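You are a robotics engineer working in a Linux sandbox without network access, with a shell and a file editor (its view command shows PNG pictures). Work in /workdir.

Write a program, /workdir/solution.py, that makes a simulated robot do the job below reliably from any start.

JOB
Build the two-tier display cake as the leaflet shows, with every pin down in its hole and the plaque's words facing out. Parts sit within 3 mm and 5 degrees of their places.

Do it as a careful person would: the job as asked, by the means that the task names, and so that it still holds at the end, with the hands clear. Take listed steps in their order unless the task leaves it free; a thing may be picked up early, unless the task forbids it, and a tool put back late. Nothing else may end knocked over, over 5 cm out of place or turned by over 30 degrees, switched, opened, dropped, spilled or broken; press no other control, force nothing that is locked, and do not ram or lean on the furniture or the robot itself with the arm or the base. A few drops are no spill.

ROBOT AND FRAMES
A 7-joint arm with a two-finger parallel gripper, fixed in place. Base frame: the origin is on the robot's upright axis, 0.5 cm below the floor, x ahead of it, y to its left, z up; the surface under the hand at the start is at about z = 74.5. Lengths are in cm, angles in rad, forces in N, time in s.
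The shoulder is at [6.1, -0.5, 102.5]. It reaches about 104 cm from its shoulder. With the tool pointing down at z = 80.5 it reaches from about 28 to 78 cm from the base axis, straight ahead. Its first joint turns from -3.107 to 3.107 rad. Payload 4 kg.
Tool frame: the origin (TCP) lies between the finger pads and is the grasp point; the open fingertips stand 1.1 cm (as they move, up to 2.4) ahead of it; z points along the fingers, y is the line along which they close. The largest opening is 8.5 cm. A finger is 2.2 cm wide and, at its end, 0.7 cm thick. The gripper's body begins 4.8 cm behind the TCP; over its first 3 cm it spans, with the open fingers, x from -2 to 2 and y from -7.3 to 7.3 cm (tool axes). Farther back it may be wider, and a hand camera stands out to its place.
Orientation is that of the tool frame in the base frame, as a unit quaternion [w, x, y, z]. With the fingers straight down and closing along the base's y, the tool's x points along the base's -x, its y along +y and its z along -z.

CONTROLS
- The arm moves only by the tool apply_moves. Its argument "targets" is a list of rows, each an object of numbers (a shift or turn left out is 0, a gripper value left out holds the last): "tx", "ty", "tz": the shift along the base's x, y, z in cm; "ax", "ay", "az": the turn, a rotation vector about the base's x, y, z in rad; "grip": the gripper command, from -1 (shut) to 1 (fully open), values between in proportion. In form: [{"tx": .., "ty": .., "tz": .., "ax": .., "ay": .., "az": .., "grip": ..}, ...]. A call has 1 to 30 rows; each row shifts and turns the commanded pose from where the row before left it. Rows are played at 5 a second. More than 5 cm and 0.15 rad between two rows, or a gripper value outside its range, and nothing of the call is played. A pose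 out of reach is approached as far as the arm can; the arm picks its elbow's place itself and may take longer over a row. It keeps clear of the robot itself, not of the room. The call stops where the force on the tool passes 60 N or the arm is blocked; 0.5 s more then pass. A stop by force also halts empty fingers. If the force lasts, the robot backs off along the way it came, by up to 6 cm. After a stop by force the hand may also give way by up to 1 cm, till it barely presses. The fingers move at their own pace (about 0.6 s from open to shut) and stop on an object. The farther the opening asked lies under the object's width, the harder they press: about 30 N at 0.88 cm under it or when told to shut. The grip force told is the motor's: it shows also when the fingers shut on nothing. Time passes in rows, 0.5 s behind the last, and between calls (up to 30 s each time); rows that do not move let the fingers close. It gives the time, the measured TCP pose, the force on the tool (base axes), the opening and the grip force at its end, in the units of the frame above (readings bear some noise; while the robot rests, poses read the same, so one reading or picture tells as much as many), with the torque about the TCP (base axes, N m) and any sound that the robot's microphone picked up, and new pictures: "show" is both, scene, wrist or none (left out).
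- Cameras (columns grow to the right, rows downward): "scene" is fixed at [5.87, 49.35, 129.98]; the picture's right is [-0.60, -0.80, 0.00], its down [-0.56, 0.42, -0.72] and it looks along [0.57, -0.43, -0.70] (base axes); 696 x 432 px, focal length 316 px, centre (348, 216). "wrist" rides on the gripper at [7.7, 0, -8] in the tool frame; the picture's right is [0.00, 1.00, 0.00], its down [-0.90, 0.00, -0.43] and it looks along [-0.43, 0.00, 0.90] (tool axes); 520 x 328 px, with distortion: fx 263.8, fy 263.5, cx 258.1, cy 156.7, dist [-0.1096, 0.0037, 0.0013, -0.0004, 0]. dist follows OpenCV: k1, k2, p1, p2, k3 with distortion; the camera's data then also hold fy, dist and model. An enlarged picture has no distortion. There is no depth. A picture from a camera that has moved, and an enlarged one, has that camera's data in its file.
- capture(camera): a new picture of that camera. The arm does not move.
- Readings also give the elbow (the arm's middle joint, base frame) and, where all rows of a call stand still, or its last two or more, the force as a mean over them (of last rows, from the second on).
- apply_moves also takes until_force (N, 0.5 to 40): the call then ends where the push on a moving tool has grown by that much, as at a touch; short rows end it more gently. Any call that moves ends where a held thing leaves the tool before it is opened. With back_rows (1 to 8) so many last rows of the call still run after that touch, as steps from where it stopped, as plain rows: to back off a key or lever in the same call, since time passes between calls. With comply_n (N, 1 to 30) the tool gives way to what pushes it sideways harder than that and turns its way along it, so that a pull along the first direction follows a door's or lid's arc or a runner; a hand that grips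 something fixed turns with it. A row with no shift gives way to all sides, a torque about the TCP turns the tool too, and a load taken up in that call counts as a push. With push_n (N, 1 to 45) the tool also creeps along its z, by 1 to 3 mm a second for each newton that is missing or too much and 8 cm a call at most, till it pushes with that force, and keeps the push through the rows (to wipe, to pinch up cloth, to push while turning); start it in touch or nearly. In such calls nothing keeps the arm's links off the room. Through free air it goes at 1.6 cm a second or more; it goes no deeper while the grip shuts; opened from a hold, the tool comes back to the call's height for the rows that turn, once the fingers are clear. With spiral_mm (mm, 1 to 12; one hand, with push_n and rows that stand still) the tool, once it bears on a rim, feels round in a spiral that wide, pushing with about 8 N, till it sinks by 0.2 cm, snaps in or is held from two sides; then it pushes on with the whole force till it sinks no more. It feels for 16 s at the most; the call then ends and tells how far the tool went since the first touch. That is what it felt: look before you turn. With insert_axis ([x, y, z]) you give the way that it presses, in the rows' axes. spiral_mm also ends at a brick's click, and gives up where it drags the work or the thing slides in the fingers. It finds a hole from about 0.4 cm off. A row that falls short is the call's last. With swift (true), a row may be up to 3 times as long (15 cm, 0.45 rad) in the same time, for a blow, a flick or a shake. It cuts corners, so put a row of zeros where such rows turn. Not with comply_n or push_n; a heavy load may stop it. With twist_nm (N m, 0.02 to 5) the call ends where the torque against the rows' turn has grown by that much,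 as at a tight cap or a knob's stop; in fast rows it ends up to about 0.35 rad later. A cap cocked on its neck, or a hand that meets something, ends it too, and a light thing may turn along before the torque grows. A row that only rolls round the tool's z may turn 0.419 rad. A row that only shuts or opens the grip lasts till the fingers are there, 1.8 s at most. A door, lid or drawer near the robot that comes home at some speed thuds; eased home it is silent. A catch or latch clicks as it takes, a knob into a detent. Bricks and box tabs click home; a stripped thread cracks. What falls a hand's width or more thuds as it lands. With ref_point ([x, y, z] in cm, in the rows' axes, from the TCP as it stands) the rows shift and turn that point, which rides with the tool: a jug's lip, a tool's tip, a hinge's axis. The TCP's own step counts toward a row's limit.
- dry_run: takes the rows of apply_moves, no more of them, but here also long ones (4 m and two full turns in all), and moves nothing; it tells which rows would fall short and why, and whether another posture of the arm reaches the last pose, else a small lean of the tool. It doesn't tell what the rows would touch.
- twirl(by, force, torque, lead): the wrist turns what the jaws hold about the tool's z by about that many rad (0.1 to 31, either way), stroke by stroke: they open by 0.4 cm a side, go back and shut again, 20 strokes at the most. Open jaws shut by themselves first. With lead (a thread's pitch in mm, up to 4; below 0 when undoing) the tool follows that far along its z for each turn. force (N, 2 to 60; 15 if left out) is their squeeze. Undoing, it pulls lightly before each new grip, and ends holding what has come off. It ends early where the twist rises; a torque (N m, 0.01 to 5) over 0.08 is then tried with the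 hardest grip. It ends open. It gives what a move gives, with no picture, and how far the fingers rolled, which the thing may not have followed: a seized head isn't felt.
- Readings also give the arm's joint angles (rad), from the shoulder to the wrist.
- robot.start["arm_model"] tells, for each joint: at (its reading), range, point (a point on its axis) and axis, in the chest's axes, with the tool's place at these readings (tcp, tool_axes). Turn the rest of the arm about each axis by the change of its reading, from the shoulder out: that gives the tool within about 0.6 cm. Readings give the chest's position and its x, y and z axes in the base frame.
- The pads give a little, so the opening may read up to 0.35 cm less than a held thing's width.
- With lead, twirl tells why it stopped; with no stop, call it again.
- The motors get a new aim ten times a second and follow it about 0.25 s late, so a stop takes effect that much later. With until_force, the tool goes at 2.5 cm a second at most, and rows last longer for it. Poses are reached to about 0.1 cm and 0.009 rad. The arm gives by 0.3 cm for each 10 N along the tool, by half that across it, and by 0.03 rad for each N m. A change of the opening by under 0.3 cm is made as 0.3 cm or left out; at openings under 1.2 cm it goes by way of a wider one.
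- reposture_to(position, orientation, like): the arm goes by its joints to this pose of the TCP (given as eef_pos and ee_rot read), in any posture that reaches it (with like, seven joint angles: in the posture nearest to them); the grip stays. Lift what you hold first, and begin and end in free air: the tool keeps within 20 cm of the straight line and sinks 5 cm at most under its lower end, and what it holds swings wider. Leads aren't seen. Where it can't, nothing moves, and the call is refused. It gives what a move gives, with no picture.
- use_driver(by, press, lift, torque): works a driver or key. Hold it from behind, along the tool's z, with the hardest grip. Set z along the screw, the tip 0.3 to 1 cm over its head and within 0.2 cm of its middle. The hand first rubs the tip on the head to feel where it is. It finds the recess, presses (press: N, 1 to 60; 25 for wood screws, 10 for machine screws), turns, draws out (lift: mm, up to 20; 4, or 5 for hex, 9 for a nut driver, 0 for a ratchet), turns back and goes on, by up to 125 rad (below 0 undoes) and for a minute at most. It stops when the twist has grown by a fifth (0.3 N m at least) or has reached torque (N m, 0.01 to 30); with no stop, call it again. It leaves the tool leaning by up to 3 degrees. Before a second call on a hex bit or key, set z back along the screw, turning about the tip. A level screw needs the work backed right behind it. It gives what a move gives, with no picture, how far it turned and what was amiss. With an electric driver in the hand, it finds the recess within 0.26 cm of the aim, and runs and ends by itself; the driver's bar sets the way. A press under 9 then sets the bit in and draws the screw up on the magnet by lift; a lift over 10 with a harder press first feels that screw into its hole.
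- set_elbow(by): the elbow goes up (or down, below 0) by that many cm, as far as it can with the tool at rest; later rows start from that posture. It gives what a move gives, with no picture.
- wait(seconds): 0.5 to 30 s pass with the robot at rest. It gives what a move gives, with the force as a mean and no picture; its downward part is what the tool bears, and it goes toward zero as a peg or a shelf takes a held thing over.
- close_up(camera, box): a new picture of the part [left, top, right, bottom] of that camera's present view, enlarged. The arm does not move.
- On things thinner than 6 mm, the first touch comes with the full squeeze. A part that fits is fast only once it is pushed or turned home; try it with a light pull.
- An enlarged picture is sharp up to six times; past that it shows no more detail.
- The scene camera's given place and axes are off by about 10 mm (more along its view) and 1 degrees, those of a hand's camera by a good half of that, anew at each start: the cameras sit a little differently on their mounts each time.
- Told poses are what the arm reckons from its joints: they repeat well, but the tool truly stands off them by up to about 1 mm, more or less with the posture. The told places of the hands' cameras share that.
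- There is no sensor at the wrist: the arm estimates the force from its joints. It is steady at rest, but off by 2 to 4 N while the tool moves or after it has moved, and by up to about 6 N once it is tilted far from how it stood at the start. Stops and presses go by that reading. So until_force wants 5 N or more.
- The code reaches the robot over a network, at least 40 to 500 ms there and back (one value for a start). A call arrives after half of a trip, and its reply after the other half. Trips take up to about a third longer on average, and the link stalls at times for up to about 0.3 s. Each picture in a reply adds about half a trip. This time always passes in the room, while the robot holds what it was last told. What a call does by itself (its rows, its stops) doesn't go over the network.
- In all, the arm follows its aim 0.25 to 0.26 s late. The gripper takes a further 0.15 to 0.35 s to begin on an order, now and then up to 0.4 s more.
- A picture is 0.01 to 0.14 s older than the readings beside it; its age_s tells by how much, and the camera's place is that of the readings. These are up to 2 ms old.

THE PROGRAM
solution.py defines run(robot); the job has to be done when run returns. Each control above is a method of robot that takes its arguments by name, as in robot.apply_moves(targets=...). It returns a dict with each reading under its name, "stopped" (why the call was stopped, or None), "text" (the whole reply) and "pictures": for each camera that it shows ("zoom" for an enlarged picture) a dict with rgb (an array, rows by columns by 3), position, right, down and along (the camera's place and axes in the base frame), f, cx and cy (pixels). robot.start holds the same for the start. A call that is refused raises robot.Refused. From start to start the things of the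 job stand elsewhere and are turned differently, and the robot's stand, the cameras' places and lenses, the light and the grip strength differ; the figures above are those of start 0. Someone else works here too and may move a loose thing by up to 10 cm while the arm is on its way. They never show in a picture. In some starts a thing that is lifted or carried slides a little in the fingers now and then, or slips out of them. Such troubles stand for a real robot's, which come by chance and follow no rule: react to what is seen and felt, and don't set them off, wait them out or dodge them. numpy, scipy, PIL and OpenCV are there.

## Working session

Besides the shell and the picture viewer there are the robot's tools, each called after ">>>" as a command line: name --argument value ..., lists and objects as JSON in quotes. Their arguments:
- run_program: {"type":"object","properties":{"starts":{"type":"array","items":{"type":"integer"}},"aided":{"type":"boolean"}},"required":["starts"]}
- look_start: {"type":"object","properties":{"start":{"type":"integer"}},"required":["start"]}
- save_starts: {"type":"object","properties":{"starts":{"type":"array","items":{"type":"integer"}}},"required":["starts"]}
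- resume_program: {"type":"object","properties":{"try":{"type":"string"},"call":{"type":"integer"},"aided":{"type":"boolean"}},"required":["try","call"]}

Start 0 reads:
t: 0.0
eef_pos: [51.63, -12.04, 103.01]
ee_rot: [0.0, 0.0, 1.0, 0.0]
ft_force: [0.0, 0.0, 0.0]
moment: [0.0, 0.0, 0.0]
gripper_width: 8.51
grasp_force: 0.1
joint angles: [0.23, 0.469, 0.78, 1.415, -0.328, 1.391, -2.587]
elbow: [25.1, 3.69, 139.79]
chest position: [-0.01, 0.0, 102.48]
chest axes: [[1.0, -0.0004, 0.0], [0.0004, 1.0, 0.0], [0.0, 0.0, 1.0]]
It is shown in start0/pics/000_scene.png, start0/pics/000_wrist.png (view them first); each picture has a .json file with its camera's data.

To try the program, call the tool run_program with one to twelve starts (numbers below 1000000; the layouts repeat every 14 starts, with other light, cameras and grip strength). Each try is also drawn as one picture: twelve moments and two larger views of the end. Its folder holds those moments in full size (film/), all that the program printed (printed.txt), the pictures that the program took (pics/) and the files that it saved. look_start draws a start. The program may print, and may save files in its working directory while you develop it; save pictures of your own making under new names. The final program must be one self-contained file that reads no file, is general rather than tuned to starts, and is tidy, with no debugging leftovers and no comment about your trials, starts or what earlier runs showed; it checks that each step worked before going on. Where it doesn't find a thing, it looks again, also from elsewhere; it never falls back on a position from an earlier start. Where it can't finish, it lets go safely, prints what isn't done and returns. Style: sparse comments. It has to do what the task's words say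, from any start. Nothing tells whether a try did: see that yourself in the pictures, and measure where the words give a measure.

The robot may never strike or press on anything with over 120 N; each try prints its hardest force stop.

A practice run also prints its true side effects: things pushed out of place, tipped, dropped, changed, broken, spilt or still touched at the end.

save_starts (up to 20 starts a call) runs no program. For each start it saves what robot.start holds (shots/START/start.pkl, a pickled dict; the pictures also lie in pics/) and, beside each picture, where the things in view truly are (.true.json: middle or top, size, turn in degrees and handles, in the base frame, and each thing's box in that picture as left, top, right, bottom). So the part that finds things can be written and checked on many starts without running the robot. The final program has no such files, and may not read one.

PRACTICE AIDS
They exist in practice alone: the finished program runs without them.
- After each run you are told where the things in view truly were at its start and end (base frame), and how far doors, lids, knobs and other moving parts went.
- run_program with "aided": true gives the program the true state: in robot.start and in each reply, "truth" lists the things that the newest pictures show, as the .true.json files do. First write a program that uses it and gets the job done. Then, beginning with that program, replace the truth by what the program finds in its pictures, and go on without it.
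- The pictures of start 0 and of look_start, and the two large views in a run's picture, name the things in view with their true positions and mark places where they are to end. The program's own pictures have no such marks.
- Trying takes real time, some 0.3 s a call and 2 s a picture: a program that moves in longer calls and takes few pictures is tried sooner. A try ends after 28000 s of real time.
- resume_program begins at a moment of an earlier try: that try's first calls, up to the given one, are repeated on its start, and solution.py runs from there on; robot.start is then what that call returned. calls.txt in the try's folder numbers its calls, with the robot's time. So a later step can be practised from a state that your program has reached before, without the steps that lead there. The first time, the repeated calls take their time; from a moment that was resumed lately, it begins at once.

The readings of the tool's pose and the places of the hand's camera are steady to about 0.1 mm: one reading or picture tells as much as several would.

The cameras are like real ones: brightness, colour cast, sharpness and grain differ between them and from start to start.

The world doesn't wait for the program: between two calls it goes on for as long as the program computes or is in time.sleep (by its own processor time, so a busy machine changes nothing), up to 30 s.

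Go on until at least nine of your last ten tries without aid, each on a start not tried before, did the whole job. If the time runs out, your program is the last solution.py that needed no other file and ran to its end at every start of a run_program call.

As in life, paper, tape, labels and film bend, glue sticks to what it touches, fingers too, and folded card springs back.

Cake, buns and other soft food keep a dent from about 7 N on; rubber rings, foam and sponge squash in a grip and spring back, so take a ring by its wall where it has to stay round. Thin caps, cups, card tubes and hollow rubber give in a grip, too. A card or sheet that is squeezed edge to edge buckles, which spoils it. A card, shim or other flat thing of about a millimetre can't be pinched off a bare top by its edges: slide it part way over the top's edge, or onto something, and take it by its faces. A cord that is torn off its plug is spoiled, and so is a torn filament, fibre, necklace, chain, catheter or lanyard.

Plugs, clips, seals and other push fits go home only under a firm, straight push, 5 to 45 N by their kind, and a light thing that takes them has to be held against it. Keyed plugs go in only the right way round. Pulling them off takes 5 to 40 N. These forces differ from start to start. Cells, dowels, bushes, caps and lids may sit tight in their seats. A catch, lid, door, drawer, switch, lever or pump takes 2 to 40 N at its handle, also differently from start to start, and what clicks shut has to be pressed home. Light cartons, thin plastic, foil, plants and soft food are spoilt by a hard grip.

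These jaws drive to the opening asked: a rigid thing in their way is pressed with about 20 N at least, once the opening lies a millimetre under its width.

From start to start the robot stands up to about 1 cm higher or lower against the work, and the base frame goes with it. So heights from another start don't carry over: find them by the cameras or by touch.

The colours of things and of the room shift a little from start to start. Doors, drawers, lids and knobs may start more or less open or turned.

```bash
cd /workdir; ls -laR . | head -50; cat start0/pics/*.json; nproc; free -g; python3 -c "import cv2, scipy, numpy; print(cv2.__version__, scipy.__version__, numpy.__version__)"
```

```text
.:
total 16
drwxr-xr-x  4 agent agent 4096 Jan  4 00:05 .
drwxr-xr-x 22 root  root  4096 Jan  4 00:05 ..
drwxr-xr-x  2 agent agent 4096 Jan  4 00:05 pics
drwxr-xr-x  3 agent agent 4096 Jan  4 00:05 start0

./pics:
total 8
drwxr-xr-x 2 agent agent 4096 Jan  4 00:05 .
drwxr-xr-x 4 agent agent 4096 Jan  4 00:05 ..

./start0:
total 12
drwxr-xr-x 3 agent agent 4096 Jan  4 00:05 .
drwxr-xr-x 4 agent agent 4096 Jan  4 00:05 ..
drwxr-xr-x 2 agent agent 4096 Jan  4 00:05 pics

./start0/pics:
total 728
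drwxr-xr-x 2 agent agent   4096 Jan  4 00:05 .
drwxr-xr-x 3 agent agent   4096 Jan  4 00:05 ..
-rw-r--r-- 1 agent agent    196 Jan  1  1970 000_scene.json
-rw-r--r-- 1 agent agent 505072 Jan  1  1970 000_scene.png
-rw-r--r-- 1 agent agent    272 Jan  1  1970 000_wrist.json
-rw-r--r-- 1 agent agent 219582 Jan  1  1970 000_wrist.png
{"position": [5.87, 49.35, 129.98], "right": [-0.6001, -0.7999, 0.0], "down": [-0.5574, 0.4182, -0.7172], "along": [0.5737, -0.4304, -0.6969], "f": 316.4, "cx": 348.0, "cy": 216.0, "age_s": 0.058}{"position": [43.9, -12.05, 111.13], "right": [-0.0001, 1.0, -0.0016], "down": [0.903, 0.0008, 0.4296], "along": [0.4296, -0.0014, -0.903], "f": 263.8, "cx": 258.1, "cy": 156.7, "fy": 263.5, "dist": [-0.1096, 0.0037, 0.0013, -0.0004, 0], "model": "radial", "age_s": 0.032}2
               total        used        free      shared  buff/cache   available
Mem:               3           0           3           0           0           3
Swap:              0           0           0
4.12.0 1.16.1 2.3.5
```

View /workdir/start0/pics/000_scene.png

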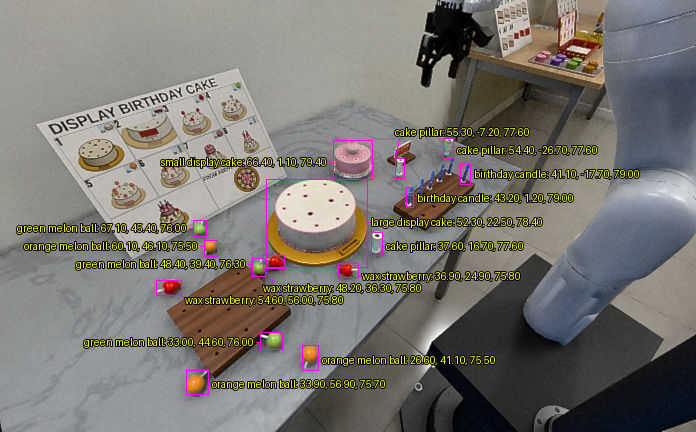

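View /workdir/start0/pics/000_wrist.png

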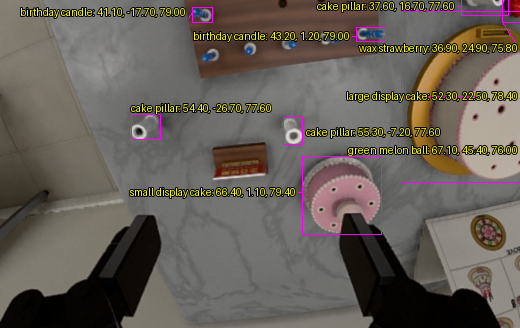

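>>> save_starts --starts '[0,1,2,3,4,5,6,7,8,9,10,11,12,13]'

```text
shots/0: start.pkl, pics/000_scene.true.json, pics/000_wrist.true.json
shots/1: start.pkl, pics/000_scene.true.json, pics/000_wrist.true.json
shots/2: start.pkl, pics/000_scene.true.json, pics/000_wrist.true.json
shots/3: start.pkl, pics/000_scene.true.json, pics/000_wrist.true.json
shots/4: start.pkl, pics/000_scene.true.json, pics/000_wrist.true.json
shots/5: start.pkl, pics/000_scene.true.json, pics/000_wrist.true.json
shots/6: start.pkl, pics/000_scene.true.json, pics/000_wrist.true.json
shots/7: start.pkl, pics/000_scene.true.json, pics/000_wrist.true.json
shots/8: start.pkl, pics/000_scene.true.json, pics/000_wrist.true.json
shots/9: start.pkl, pics/000_scene.true.json, pics/000_wrist.true.json
shots/10: start.pkl, pics/000_scene.true.json, pics/000_wrist.true.json
shots/11: start.pkl, pics/000_scene.true.json, pics/000_wrist.true.json
shots/12: start.pkl, pics/000_scene.true.json, pics/000_wrist.true.json
shots/13: start.pkl, pics/000_scene.true.json, pics/000_wrist.true.json
```

```bash
cd /workdir; ls -R shots | head -30; cat shots/0/pics/*scene*.true.json
```

```text
shots:
0
1
10
11
12
13
2
3
4
5
6
7
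8
9

shots/0:
pics
start.pkl

shots/0/pics:
000_scene.json
000_scene.png
000_scene.true.json
000_wrist.json
000_wrist.png
000_wrist.true.json

shots/1:
pics
{"time_s": 0.0, "things": [{"name": "large display cake", "centre": [52.3, 22.5, 78.4], "size": [24.0, 24.0, 7.8], "yaw": -81.0, "tilt": 0, "foot_top_z": [74.5, 82.3], "box": [266, 179, 367, 267]}, {"name": "wax strawberry", "centre": [48.2, 36.3, 75.8], "size": [2.6, 2.6, 4.5], "yaw": 117.0, "tilt": 110, "foot_top_z": [73.3, 78.3], "box": [263, 255, 284, 268]}, {"name": "green melon ball", "centre": [33.0, 44.6, 76.0], "size": [2.7, 2.7, 3.8], "yaw": -68.0, "tilt": 111, "foot_top_z": [73.6, 78.5], "box": [260, 332, 282, 349]}, {"name": "orange melon ball", "centre": [33.9, 56.9, 75.7], "size": [2.7, 2.7, 3.8], "yaw": -174.0, "tilt": 85, "foot_top_z": [73.9, 77.5], "box": [186, 370, 208, 394]}, {"name": "wax strawberry", "centre": [54.6, 56.0, 75.8], "size": [2.6, 2.6, 4.5], "yaw": 171.0, "tilt": 110, "foot_top_z": [73.3, 78.3], "box": [156, 280, 181, 295]}, {"name": "green melon ball", "centre": [67.1, 45.4, 76.0], "size": [2.7, 2.7, 3.8], "yaw": -117.0, "tilt": 111, "foot_top_z": [73.6, 78.5], "box": [193, 220, 206, 236]}, {"name": "orange melon ball", "centre": [60.1, 46.1, 75.5], "size": [2.7, 2.7, 3.8], "yaw": 134.0, "tilt": 60, "foot_top_z": [73.2, 77.8], "box": [204, 240, 217, 256]}, {"name": "wax strawberry", "centre": [36.9, 24.9, 75.8], "size": [2.6, 2.6, 4.5], "yaw": 91.0, "tilt": 111, "foot_top_z": [73.4, 78.3], "box": [338, 263, 358, 277]}, {"name": "green melon ball", "centre": [48.4, 39.4, 76.3], "size": [2.7, 2.7, 3.8], "yaw": -111.0, "tilt": 144, "foot_top_z": [73.6, 78.9], "box": [252, 258, 265, 276]}, {"name": "orange melon ball", "centre": [26.6, 41.1, 75.5], "size": [2.7, 2.7, 3.8], "yaw": 93.0,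 "tilt": 61, "foot_top_z": [73.1, 77.8], "box": [302, 345, 318, 370]}, {"name": "cake pillar", "centre": [54.4, -26.7, 77.6], "size": [2.0, 2.0, 6.2], "yaw": -32.0, "tilt": 0, "foot_top_z": [74.5, 80.7], "box": [443, 138, 453, 158]}, {"name": "cake pillar", "centre": [55.3, -7.2, 77.6], "size": [2.0, 2.0, 6.2], "yaw": -52.0, "tilt": 0, "foot_top_z": [74.5, 80.7], "box": [395, 158, 404, 178]}, {"name": "cake pillar", "centre": [37.6, 16.7, 77.6], "size": [2.0, 2.0, 6.2], "yaw": -59.0, "tilt": 0, "foot_top_z": [74.5, 80.7], "box": [371, 232, 382, 255]}, {"name": "small display cake", "centre": [66.4, 1.1, 79.4], "size": [11.6, 11.6, 9.8], "yaw": -143.0, "tilt": 0, "foot_top_z": [74.5, 84.3], "box": [333, 140, 372, 179]}, {"name": "birthday candle", "centre": [41.1, -17.7, 79.0], "size": [1.4, 1.4, 7.4], "yaw": 98.0, "tilt": 0, "foot_top_z": [75.3, 82.7], "box": [460, 164, 470, 184]}, {"name": "birthday candle", "centre": [43.2, 1.2, 79.0], "size": [1.4, 1.4, 7.4], "yaw": 98.0, "tilt": 0, "foot_top_z": [75.3, 82.7], "box": [406, 187, 413, 207]}]}
```

```bash
cd /workdir; mkdir -p dev; cat > dev/mont.py <<'E'
import cv2, numpy as np, sys
def mont(files,out,cols=2,scale=1.0):
    ims=[cv2.imread(f) if isinstance(f,str) else f for f in files]
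    ims=[cv2.resize(i,None,fx=scale,fy=scale,interpolation=cv2.INTER_CUBIC if scale>1 else cv2.INTER_AREA) for i in ims]
    h=max(i.shape[0] for i in ims); w=max(i.shape[1] for i in ims)
    rows=(len(ims)+cols-1)//cols
    M=np.zeros((rows*h,cols*w,3),np.uint8)
    for k,i in enumerate(ims):
        M[k//cols*h:k//cols*h+i.shape[0],k%cols*w:k%cols*w+i.shape[1]]=i
    cv2.imwrite(out,M)
if __name__=='__main__':
    mont(sys.argv[4:],sys.argv[1],int(sys.argv[2]),float(sys.argv[3]))
E
python3 dev/mont.py dev/a.png 2 1.3 shots/{0,1,2,3,4,5}/pics/000_scene.png
python3 dev/mont.py dev/b.png 2 1.2 shots/{6,7,8,9,10,11,12,13}/pics/000_scene.png
python3 -c "
import pickle
d=pickle.load(open('shots/0/start.pkl','rb'))
for k,v in d.items():
    if k=='pictures':
        for c,p in v.items(): print(c,{a:(b if a!='rgb' else b.shape) for a,b in p.items()})
    else: print(k,v)
"
```

```text
stopped None
text t: 0.0
eef_pos: [51.63, -12.04, 103.01]
ee_rot: [0.0, 0.0, 1.0, 0.0]
ft_force: [0.0, 0.0, 0.0]
moment: [0.0, 0.0, 0.0]
gripper_width: 8.51
grasp_force: 0.1
joint angles: [0.23, 0.469, 0.78, 1.415, -0.328, 1.391, -2.587]
elbow: [25.1, 3.69, 139.79]
chest position: [-0.01, 0.0, 102.48]
chest axes: [[1.0, -0.0004, 0.0], [0.0004, 1.0, 0.0], [0.0, 0.0, 1.0]]
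t 0.0
eef_pos [51.63, -12.04, 103.01]
ee_rot [0.0, 0.0, 1.0, 0.0]
ft_force [0.0, 0.0, 0.0]
moment [0.0, 0.0, 0.0]
gripper_width 8.51
grasp_force 0.1
joint angles [0.23, 0.469, 0.78, 1.415, -0.328, 1.391, -2.587]
elbow [25.1, 3.69, 139.79]
chest position [-0.01, 0.0, 102.48]
chest axes [[1.0, -0.0004, 0.0], [0.0004, 1.0, 0.0], [0.0, 0.0, 1.0]]
scene {'position': array([  5.87,  49.35, 129.98]), 'right': array([-0.6001, -0.7999,  0.    ]), 'down': array([-0.5574,  0.4182, -0.7172]), 'along': array([ 0.5737, -0.4304, -0.6969]), 'f': 316.4, 'cx': 348.0, 'cy': 216.0, 'age_s': 0.058, 'rgb': (432, 696, 3)}
wrist {'position': array([ 43.9 , -12.05, 111.13]), 'right': array([-1.0e-04,  1.0e+00, -1.6e-03]), 'down': array([9.030e-01, 8.000e-04, 4.296e-01]), 'along': array([ 0.4296, -0.0014, -0.903 ]), 'f': 263.8, 'cx': 258.1, 'cy': 156.7, 'fy': 263.5, 'dist': array([-0.1096,  0.0037,  0.0013, -0.0004,  0.    ]), 'model': 'radial', 'age_s': 0.032, 'rgb': (328, 520, 3)}
arm_model {'at': [0.22986, 0.46897, 0.77999, 1.41529, -0.3283, 1.39068, -2.58675], 'range': [[-3.05433, 3.05433], [-2.19911, 2.19911], [-3.05433, 3.05433], [0.03491, 2.53073], [-3.05433, 3.05433], [-2.04204, 2.04204], [-3.05433, 3.05433]], 'point': [[6.0, 0.0, -12.84], [6.12, -0.52, 0.0], [15.53, 1.02, 18.77], [25.07, 3.72, 37.33], [42.79, -6.54, 33.39], [51.66, -12.01, 31.49], [51.66, -12.0, 14.75]], 'axis': [[0.0, 0.0, 1.0], [-0.2279, 0.9737, 0.0], [-0.4401, -0.103, -0.892], [0.4489, 0.8351, -0.3179], [-0.8365, 0.5178, 0.1792], [0.5262, 0.8504, -0.0008], [0.0004, 0.0007, 1.0]], 'slides': [False, False, False, False, False, False, False], 'tcp': [51.66, -12.01, 0.54], 'tool_axes': [[-1.0, -0.0007, 0.0004], [-0.0007, 1.0, -0.0007], [-0.0004, -0.0007, -1.0]]}
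```

View /workdir/dev/a.png

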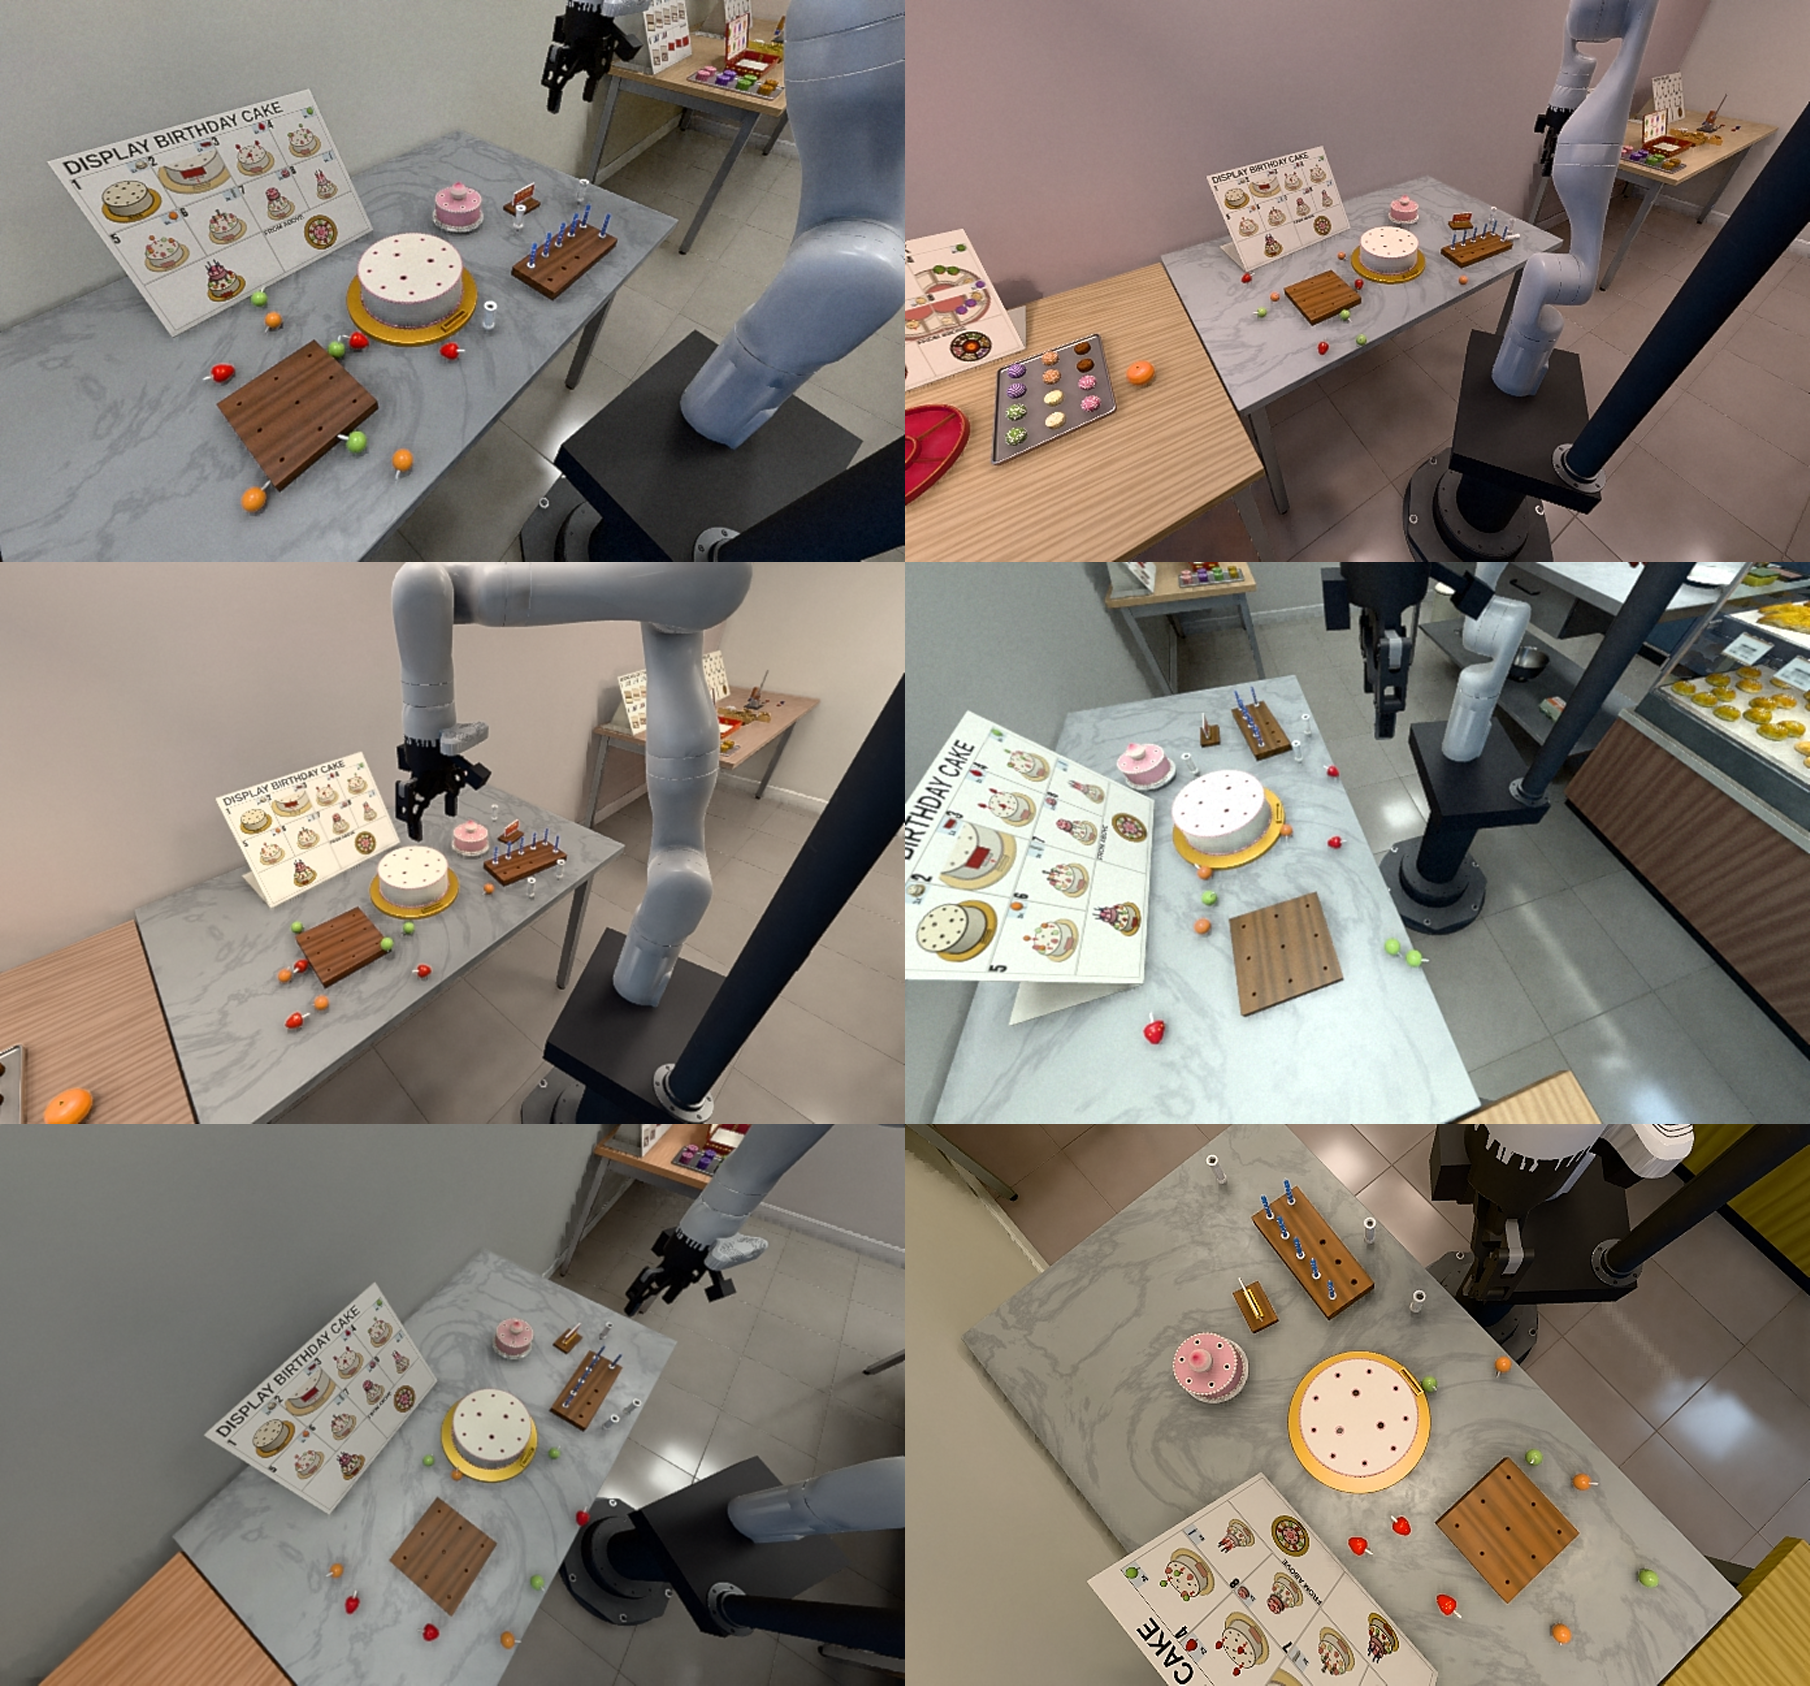

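View /workdir/dev/b.png

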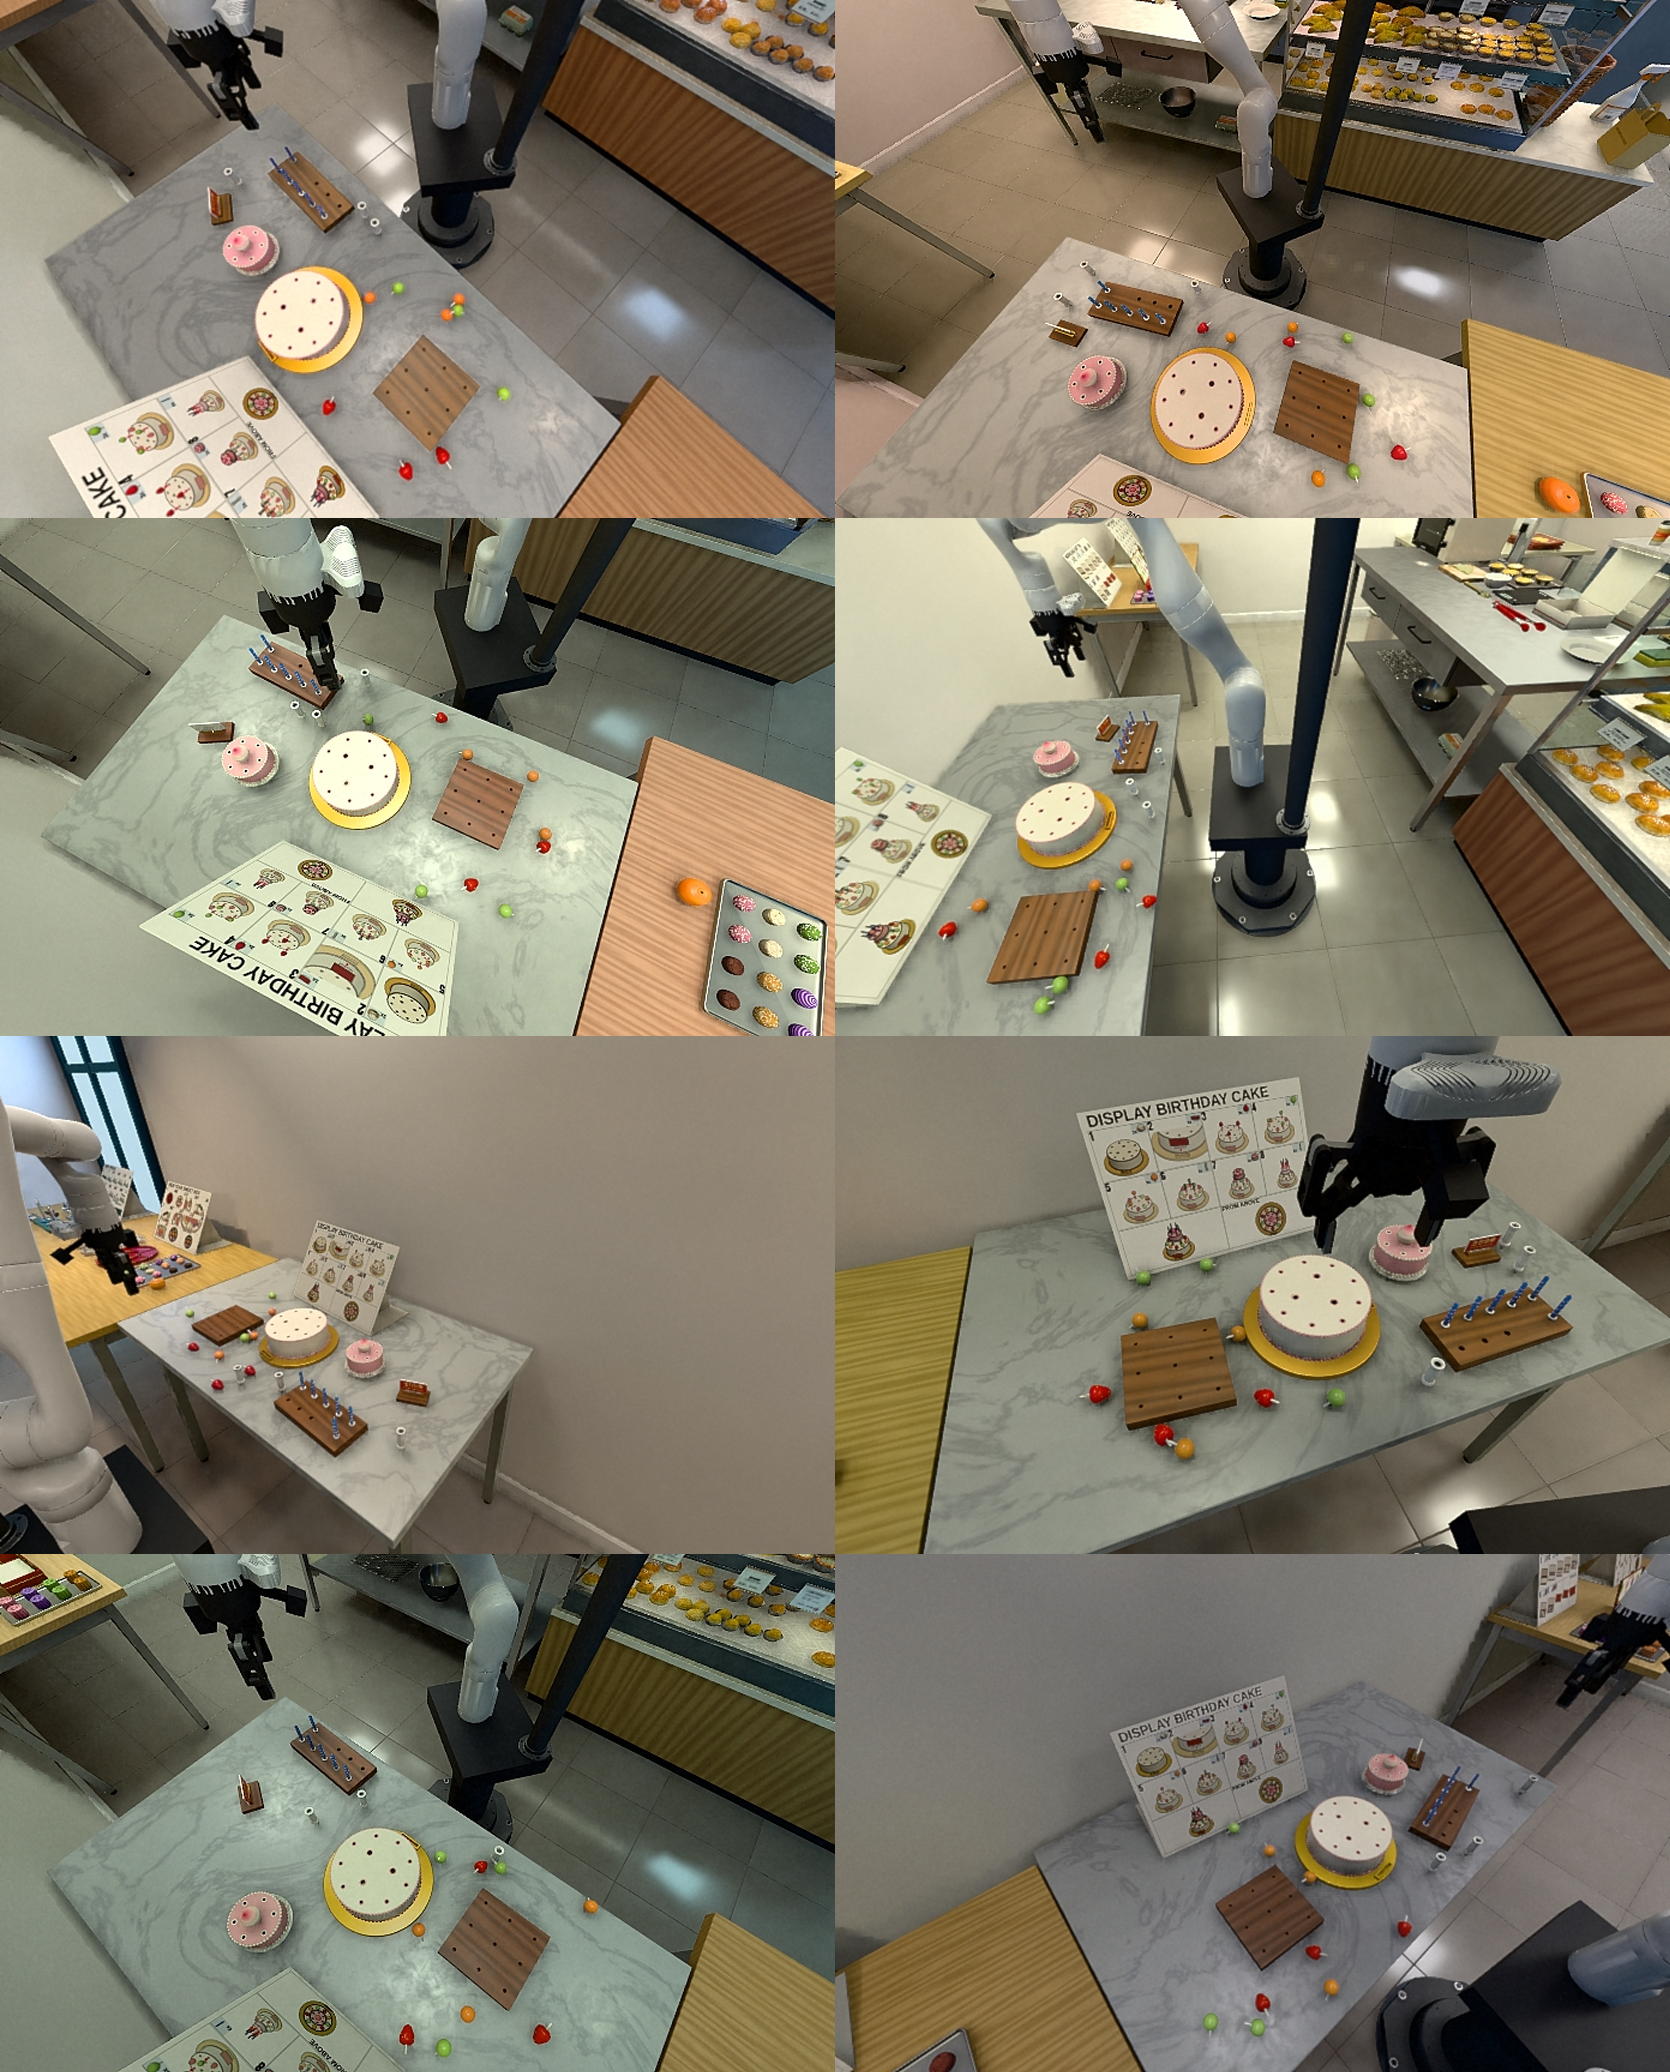

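```bash
cd /workdir; python3 - <<'E'
import json,pickle
for s in range(14):
    d=pickle.load(open(f'shots/{s}/start.pkl','rb'))
    T=json.load(open(f'shots/{s}/pics/000_scene.true.json'))['things']
    w=d['pictures']['wrist'];sc=d['pictures']['scene']
    print('---',s,d['eef_pos'],d['ee_rot'],'chest',d['chest position'],d['chest axes'][0],'wf',w['f'],w['rgb'].shape,w.get('dist'),'scene',sc['position'],sc['f'])
    by={}
    for t in T: by.setdefault(t['name'],[]).append((*t['centre'],int(t['yaw']),t['tilt']))
    print('; '.join(k.split()[0][:3]+k.split()[-1][:4]+' '+' '.join('(%.0f,%.0f,%.1f|%d,%d)'%x for x in v) for k,v in by.items()))
E
cat > solution.py <<'E'
import cv2, pickle
def run(robot):
    print([ (t['name'],t['centre'],t['size'],t['yaw']) for t in robot.start.get('truth',[])] if isinstance(robot.start.get('truth'),list) else robot.start.get('truth'))
    for n,b in dict(leaf=[190,30,410,205],l1=[195,55,305,125],l2=[295,40,405,115],l3=[215,105,325,200],l4=[305,90,400,185],cake=[335,175,465,290],small=[435,145,510,210],plq=[505,145,595,205],rack=[480,190,625,300],fr=[195,280,320,360]).items():
        r=robot.close_up(camera='scene',box=b)
        p=r['pictures']['zoom']; print(n,p['rgb'].shape,p['f'],p['cx'],p['cy'],r.keys())
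    print(r)
E
```

```text
--- 0 [51.63, -12.04, 103.01] [0.0, 0.0, 1.0, 0.0] chest [-0.01, 0.0, 102.48] [1.0, -0.0004, 0.0] wf 263.8 (328, 520, 3) [-0.1096  0.0037  0.0013 -0.0004  0.    ] scene [  5.87  49.35 129.98] 316.4
larcake (52,22,78.4|-81,0); waxstra (48,36,75.8|117,110) (55,56,75.8|171,110) (37,25,75.8|91,111); greball (33,45,76.0|-68,111) (67,45,76.0|-117,111) (48,39,76.3|-111,144); oraball (34,57,75.7|-174,85) (60,46,75.5|134,60) (27,41,75.5|93,61); cakpill (54,-27,77.6|-32,0) (55,-7,77.6|-52,0) (38,17,77.6|-59,0); smacake (66,1,79.4|-143,0); bircand (41,-18,79.0|98,0) (43,1,79.0|98,0)
--- 1 [6.72, -45.51, 106.74] [0.001, 0.0, 1.0, 0.0] chest [0.01, -0.01, 102.48] [1.0, -0.0001, 0.0] wf 263.8 (328, 520, 3) [-0.1096  0.0037  0.0013 -0.0004  0.    ] scene [ 22.39  63.88 144.75] 289.6
larcake (45,-36,77.0|-126,0); waxstra (50,5,74.4|-42,110) (82,-12,74.4|-89,110) (50,-21,74.4|17,110); greball (70,0,74.6|-31,111) (48,-6,74.2|58,60) (42,1,74.9|49,144); oraball (59,-32,74.2|113,60) (20,-33,74.1|179,61) (70,-7,74.9|-173,144); cakpill (8,-64,74.1|122,91) (15,-74,76.2|106,0) (8,-67,76.2|60,0); smacake (47,-66,78.0|-98,0); bircand (11,-58,77.6|50,0) (26,-47,77.6|50,0)
--- 2 [41.03, 20.79, 112.14] [0.0, 0.0, 1.0, 0.0] chest [-0.03, -0.0, 102.48] [1.0, -0.0002, 0.0] wf 263.8 (328, 520, 3) [-0.1096  0.0037  0.0013 -0.0004  0.    ] scene [  5.73  63.96 146.4 ] 305.2
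larcake (63,3,78.5|-116,0); waxstra (44,24,75.9|130,110) (56,46,75.9|80,86) (66,38,75.9|-177,110); greball (54,24,77.3|-55,1) (76,31,75.6|-169,60) (54,16,75.6|-35,60); oraball (56,41,75.6|-37,60) (66,41,76.4|78,144) (46,-6,75.6|176,60); cakpill (33,-22,77.7|41,0) (63,-39,77.7|5,0) (36,-11,77.7|-21,0); smacake (62,-22,79.5|-116,0); bircand (38,-31,79.1|66,0) (49,-16,79.1|66,0)
--- 3 [34.01, 31.51, 108.07] [0.001, -0.001, 1.0, 0.001] chest [0.01, 0.01, 102.48] [1.0, 0.0, 0.0] wf 263.8 (328, 520, 3) [-0.1096  0.0037  0.0013 -0.0004  0.    ] scene [ 39.91  64.12 128.51] 244.7
larcake (63,18,77.1|-87,0); waxstra (70,57,74.5|-2,110) (40,26,74.5|78,111) (40,4,74.5|54,110); greball (64,36,75.0|151,144) (32,49,74.2|152,60) (29,51,74.4|-99,85); oraball (66,41,74.2|-64,60) (51,22,74.2|119,61) (67,30,74.7|-127,111); cakpill (48,-1,76.3|17,0) (45,-12,76.3|15,0) (74,1,76.3|-157,0); smacake (84,-0,78.1|-87,0); bircand (60,-25,77.7|112,0) (57,-6,77.7|112,0)
--- 4 [49.42, 12.86, 102.73] [0.0, 0.001, 1.0, 0.0] chest [-0.01, -0.0, 102.46] [1.0, -0.0003, 0.0] wf 263.8 (328, 520, 3) [-0.1096  0.0037  0.0013 -0.0004  0.    ] scene [ 22.7   64.71 144.92] 239.3
larcake (46,46,77.7|-57,0); waxstra (13,74,75.1|128,110) (20,35,75.2|46,111) (23,86,75.2|32,111); greball (35,33,75.6|-150,144) (12,50,75.6|168,144) (45,62,74.8|-20,61); oraball (6,60,75.1|158,85) (29,88,75.6|82,144) (39,57,75.6|127,143); cakpill (38,10,77.0|46,0) (36,18,77.0|-83,0) (61,2,77.0|-175,0); smacake (69,28,78.8|-34,0); bircand (50,7,78.3|122,0) (45,25,78.3|122,0)
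--- 5 [29.66, 30.51, 108.3] [0.0, 0.0, 1.0, 0.0] chest [0.01, 0.0, 102.47] [1.0, 0.0004, 0.0] wf 263.8 (328, 520, 3) [-0.1096  0.0037  0.0013 -0.0004  0.    ] scene [ 40.    49.78 144.92] 318.7
larcake (41,44,77.8|-55,0); waxstra (35,61,75.2|-145,111) (28,73,75.2|-150,110) (41,64,75.2|-176,111); greball (13,51,75.6|-95,144) (-4,70,74.9|142,60) (29,38,75.6|-10,143); oraball (4,55,75.6|-138,144) (10,78,74.9|66,60) (16,35,74.9|158,60); cakpill (38,11,77.0|27,0) (64,-1,77.0|-16,0) (30,24,77.0|-16,0); smacake (65,34,78.8|49,0); bircand (52,4,78.4|125,0) (45,22,78.4|125,0)
--- 6 [45.84, 19.37, 102.85] [0.0, 0.001, 1.0, 0.0] chest [-0.01, -0.0, 102.49] [1.0, -0.0003, 0.0] wf 263.8 (328, 520, 3) [-0.1096  0.0037  0.0013 -0.0004  0.    ] scene [ 21.95  64.54 144.23] 258.7
larcake (46,52,76.9|125,0); waxstra (42,71,74.4|-77,111) (20,83,74.3|-168,110) (28,84,74.3|5,110); greball (26,48,74.1|-36,60) (12,55,74.8|-179,143) (6,74,74.8|30,144); oraball (14,56,74.8|-108,144) (12,53,74.3|122,85) (32,49,74.8|-24,144); cakpill (32,28,76.1|171,0) (29,33,76.1|72,0) (64,15,76.1|126,0); smacake (59,35,77.9|-125,0); bircand (49,11,77.5|128,0) (41,28,77.5|128,0)
--- 7 [45.47, 0.26, 109.79] [0.001, 0.0, 1.0, 0.0] chest [0.0, 0.0, 102.48] [1.0, 0.0, 0.0] wf 263.8 (328, 520, 3) [-0.1096  0.0037  0.0013 -0.0004  0.    ] scene [ 39.54  64.04 144.1 ] 233.6
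larcake (47,55,77.1|-131,0); waxstra (22,53,74.5|-141,111) (41,40,74.5|-139,110) (13,83,74.5|-98,110); greball (9,58,75.1|17,180) (24,82,75.0|-130,144) (13,73,74.2|105,61); oraball (36,45,74.2|-35,60) (20,50,74.2|-126,60) (31,79,74.2|167,61); cakpill (64,10,76.3|-94,0) (39,29,76.3|-80,0) (72,17,76.3|120,0); smacake (68,41,78.1|-9,0); bircand (61,19,77.7|140,0) (50,34,77.7|140,0)
--- 8 [45.58, 29.59, 103.78] [0.0, 0.0, 1.0, 0.0] chest [0.02, 0.0, 102.47] [1.0, 0.0002, 0.0] wf 263.8 (328, 520, 3) [-0.1096  0.0037  0.0013 -0.0004  0.    ] scene [ 39.89  64.53 145.24] 257.9
larcake (48,40,77.9|-38,0); waxstra (11,65,75.4|74,111) (29,69,75.3|80,110) (25,29,75.4|-121,111); greball (40,68,75.1|-25,60) (23,75,75.0|114,61) (43,25,75.8|-65,144); oraball (22,40,75.1|-140,60) (9,62,75.8|-75,143) (7,49,75.1|-78,60); cakpill (59,20,77.1|-143,0) (41,15,77.1|-94,0) (54,24,77.1|179,0); smacake (72,31,78.9|-28,0); bircand (64,0,78.5|138,0) (54,16,78.5|138,0)
--- 9 [51.48, -17.37, 101.27] [0.0, 0.0, 1.0, 0.0] chest [-0.0, -0.01, 102.48] [1.0, 0.0001, 0.0] wf 263.8 (328, 520, 3) [-0.1096  0.0037  0.0013 -0.0004  0.    ] scene [  4.95  63.98 144.65] 262.3
larcake (53,16,77.1|-87,0); waxstra (69,42,74.6|-160,111) (29,37,74.5|102,110) (35,47,74.6|-171,111); greball (43,55,74.7|80,111) (42,52,75.0|-168,144) (34,33,74.2|-122,60); oraball (40,33,74.2|106,61) (36,28,74.2|61,61) (66,36,74.4|-84,85); cakpill (32,-6,76.3|76,0) (38,6,76.3|128,0) (32,14,76.3|-164,0); smacake (64,-7,78.1|34,0); bircand (40,-24,77.7|91,0) (44,-5,77.7|91,0)
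--- 10 [31.15, 36.86, 103.28] [0.0, 0.0, 1.0, 0.0] chest [-0.0, 0.01, 102.5] [1.0, 0.0003, 0.0] wf 263.8 (328, 520, 3) [-0.1096  0.0037  0.0013 -0.0004  0.    ] scene [  6.08 -64.23 145.38] 314.3
larcake (64,21,77.4|-98,0); waxstra (38,23,74.8|169,110) (43,44,74.8|-180,110) (47,21,74.9|163,111); greball (55,36,74.6|-15,61) (52,64,75.3|45,144) (78,52,74.8|-84,85); oraball (70,42,75.3|-5,144) (45,34,74.6|-64,60) (57,35,75.3|-13,144); cakpill (43,18,76.7|-113,0) (51,-29,76.7|35,0) (47,7,76.7|-44,0); smacake (68,-3,78.5|114,0); bircand (44,-16,78.0|86,0) (50,2,78.0|86,0)
--- 11 [32.26, 35.85, 107.06] [-0.001, 0.001, 1.0, 0.001] chest [-0.0, 0.01, 102.47] [1.0, 0.0, 0.0] wf 263.8 (328, 520, 3) [-0.1096  0.0037  0.0013 -0.0004  0.    ] scene [  6.67  49.81 128.72] 342.7
larcake (49,35,77.8|14,0); waxstra (38,70,75.2|179,110) (34,45,75.3|152,111) (30,60,75.2|-78,110); greball (64,52,74.9|-125,60) (62,65,75.7|-143,143) (33,35,74.9|148,60); oraball (51,65,74.9|44,60) (46,48,75.4|38,111) (28,57,75.5|-46,118); cakpill (56,-8,77.0|111,0) (64,-9,77.0|125,0) (34,20,77.0|-154,0); smacake (62,14,78.8|-24,0); bircand (43,-6,78.4|103,0) (44,13,78.4|103,0)
--- 12 [52.11, 15.45, 108.77] [0.001, 0.0, 1.0, 0.0] chest [0.0, -0.0, 102.49] [1.0, 0.0003, 0.0] wf 263.8 (328, 520, 3) [-0.1096  0.0037  0.0013 -0.0004  0.    ] scene [ 39.83  64.36 144.86] 273.0
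larcake (43,42,77.6|-53,0); waxstra (20,77,75.0|-79,110) (20,46,75.0|97,110) (44,72,75.0|-34,111); greball (38,75,74.7|-43,60) (16,46,75.2|28,111) (28,41,75.4|-61,144); oraball (37,55,74.7|-164,61) (1,59,74.7|-160,60) (31,71,74.7|154,61); cakpill (16,44,76.8|-21,0) (54,25,76.8|-60,0) (42,23,76.8|-100,0); smacake (67,45,78.6|-123,0); bircand (51,-2,78.2|124,0) (45,16,78.2|124,0)
--- 13 [42.75, -16.49, 108.18] [0.0, 0.0, 1.0, 0.0] chest [-0.01, -0.0, 102.47] [1.0, 0.0, 0.0] wf 263.8 (328, 520, 3) [-0.1096  0.0037  0.0013 -0.0004  0.    ] scene [ 22.84  64.54 144.82] 298.4
larcake (53,22,77.3|-78,0); waxstra (33,57,74.8|-107,111) (36,43,74.8|89,111) (31,24,74.7|21,110); greball (31,60,74.9|10,111) (35,66,74.5|156,60) (70,43,74.5|-174,60); oraball (60,39,75.2|73,144) (49,35,74.9|-177,105) (29,45,74.4|57,61); cakpill (38,9,76.5|-93,0) (42,-30,76.5|9,0) (36,-2,76.5|61,0); smacake (64,-1,78.3|-163,0); bircand (50,-17,77.9|112,0) (47,2,77.9|112,0)
```

>>> run_program --starts '[11]' --aided true

```text
start 11: the program ran to its end; ended at 6 s after 10 calls; force stops 0; side effects: none; picture: runs/002_start11/film.png
truly, at the start (base frame, cm): large display cake middle [48.8, 34.9, 77.8], turned 14.0 degrees; wax strawberry middle [37.5, 70.3, 75.2], turned 179.0 degrees; green melon ball middle [64.1, 52.3, 74.9], turned -125.0 degrees; orange melon ball middle [51.0, 65.2, 74.9], turned 44.0 degrees; wax strawberry middle [34.0, 44.7, 75.3], turned 152.0 degrees; green melon ball middle [62.0, 65.2, 75.7], turned -143.0 degrees; orange melon ball middle [46.1, 48.4, 75.4], turned 38.0 degrees; wax strawberry middle [29.7, 59.7, 75.2], turned -78.0 degrees; green melon ball middle [32.8, 34.9, 74.9], turned 148.0 degrees; orange melon ball middle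 [27.9, 57.4, 75.5], turned -46.0 degrees; cake pillar middle [56.5, -7.8, 77.0], turned 111.0 degrees; cake pillar middle [63.7, -8.9, 77.0], turned 125.0 degrees; cake pillar middle [34.3, 19.6, 77.0], turned -154.0 degrees; small display cake middle [61.6, 14.5, 78.8], turned -24.0 degrees; birthday candle middle [43.2, -5.7, 78.4], turned 103.0 degrees; birthday candle middle [43.5, 13.3, 78.4], turned 103.0 degrees
truly, at the end (base frame, cm): large display cake middle [48.8, 34.9, 77.8], turned 14.0 degrees; wax strawberry middle [37.5, 70.3, 75.2], turned 179.0 degrees; green melon ball middle [64.1, 52.3, 74.9], turned -125.0 degrees; orange melon ball middle [51.0, 65.2, 74.9], turned 44.0 degrees; wax strawberry middle [34.0, 44.7, 75.3], turned 152.0 degrees; green melon ball middle [62.0, 65.2, 75.7], turned -143.0 degrees; orange melon ball middle [46.1, 48.4, 75.4], turned 38.0 degrees; wax strawberry middle [29.7, 59.7, 75.2], turned -78.0 degrees; green melon ball middle [32.8, 34.9, 74.9], turned 148.0 degrees; orange melon ball middle [27.9, 57.4, 75.5], turned -46.0 degrees; cake pillar middle [56.5, -7.8, 77.0], turned 111.0 degrees; cake pillar middle [63.7, -8.9, 77.0], turned 125.0 degrees; cake pillar middle [34.3, 19.6, 77.0], turned -154.0 degrees; small display cake middle [61.6, 14.5, 78.8], turned -24.0 degrees; birthday candle middle [43.2, -5.7, 78.4], turned 103.0 degrees; birthday candle middle [43.5, 13.3, 78.4], turned 103.0 degrees
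9.7, 59.7, 75.2], 'size': [2.6, 2.6, 4.5], 'yaw': -78.0, 'tilt': 110, 'foot_top_z': [72.7, 77.7]}, {'name': 'green melon ball', 'centre': [32.8, 34.9, 74.9], 'size': [2.7, 2.7, 3.8], 'yaw': 148.0, 'tilt': 60, 'foot_top_z': [72.5, 77.4]}, {'name': 'orange melon ball', 'centre': [27.9, 57.4, 75.5], 'size': [2.7, 2.7, 3.8], 'yaw': -46.0, 'tilt': 118, 'foot_top_z': [73.0, 78.1]}, {'name': 'cake pillar', 'centre': [56.5, -7.8, 77.0], 'size': [2.0, 2.0, 6.2], 'yaw': 111.0, 'tilt': 0, 'foot_top_z': [73.9, 80.1]}, {'name': 'cake pillar', 'centre': [63.7, -8.9, 77.0], 'size': [2.0, 2.0, 6.2], 'yaw': 125.0, 'tilt': 0, 'foot_top_z': [73.9, 80.1]}, {'name': 'cake pillar', 'centre': [34.3, 19.6, 77.0], 'size': [2.0, 2.0, 6.2], 'yaw': -154.0, 'tilt': 0, 'foot_top_z': [73.9, 80.1]}, {'name': 'small display cake', 'centre': [61.6, 14.5, 78.8], 'size': [11.6, 11.6, 9.8], 'yaw': -24.0, 'tilt': 0, 'foot_top_z': [73.9, 83.7]}, {'name': 'birthday candle', 'centre': [43.2, -5.7, 78.4], 'size': [1.4, 1.4, 7.4], 'yaw': 103.0, 'tilt': 0, 'foot_top_z': [74.7, 82.1]}, {'name': 'birthday candle', 'centre': [43.5, 13.3, 78.4], 'size': [1.4, 1.4, 7.4], 'yaw': 103.0, 'tilt': 0, 'foot_top_z': [74.7, 82.1]}], 'pictures': {'zoom': {'position': array([  6.67,  49.81, 128.72]), 'right': array([-0.1113, -0.9938,  0.    ]), 'down': array([-0.736 ,  0.0824, -0.672 ]), 'along': array([ 0.6678, -0.0748, -0.7406]), 'f': 1850.7, 'cx': 836.7, 'cy': -345.6, 'age_s': 0.051, 'rgb': array([[[122, 126, 115],
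        [125, 128, 116],
        [124, 127, 115],
        ...,
        [104,  74,  37],
        [107,  77,  40],
        [109,  78,  42]],

       [[128, 131, 120],
        [126, 129, 117],
        [125, 129, 116],
        ...,
        [105,  75,  38],
        [107,  76,  38],
        [109,  78,  41]],

       [[125, 128, 117],
        [126, 128, 116],
        [125, 129, 116],
        ...,
        [105,  75,  37],
        [105,  75,  36],
        [106,  76,  38]],

       ...,

       [[127, 130, 117],
        [127, 129, 118],
        [128, 130, 119],
        ...,
        [122, 126, 113],
        [122, 126, 113],
        [122, 124, 111]],

       [[126, 129, 117],
        [127, 128, 118],
        [128, 129, 119],
        ...,
        [121, 125, 112],
        [122, 126, 113],
        [120, 123, 111]],

       [[126, 129, 117],
        [129, 130, 119],
        [129, 130, 119],
        ...,
        [120, 122, 110],
        [121, 123, 111],
        [121, 123, 111]]], shape=(432, 696, 3), dtype=uint8)}}}
```

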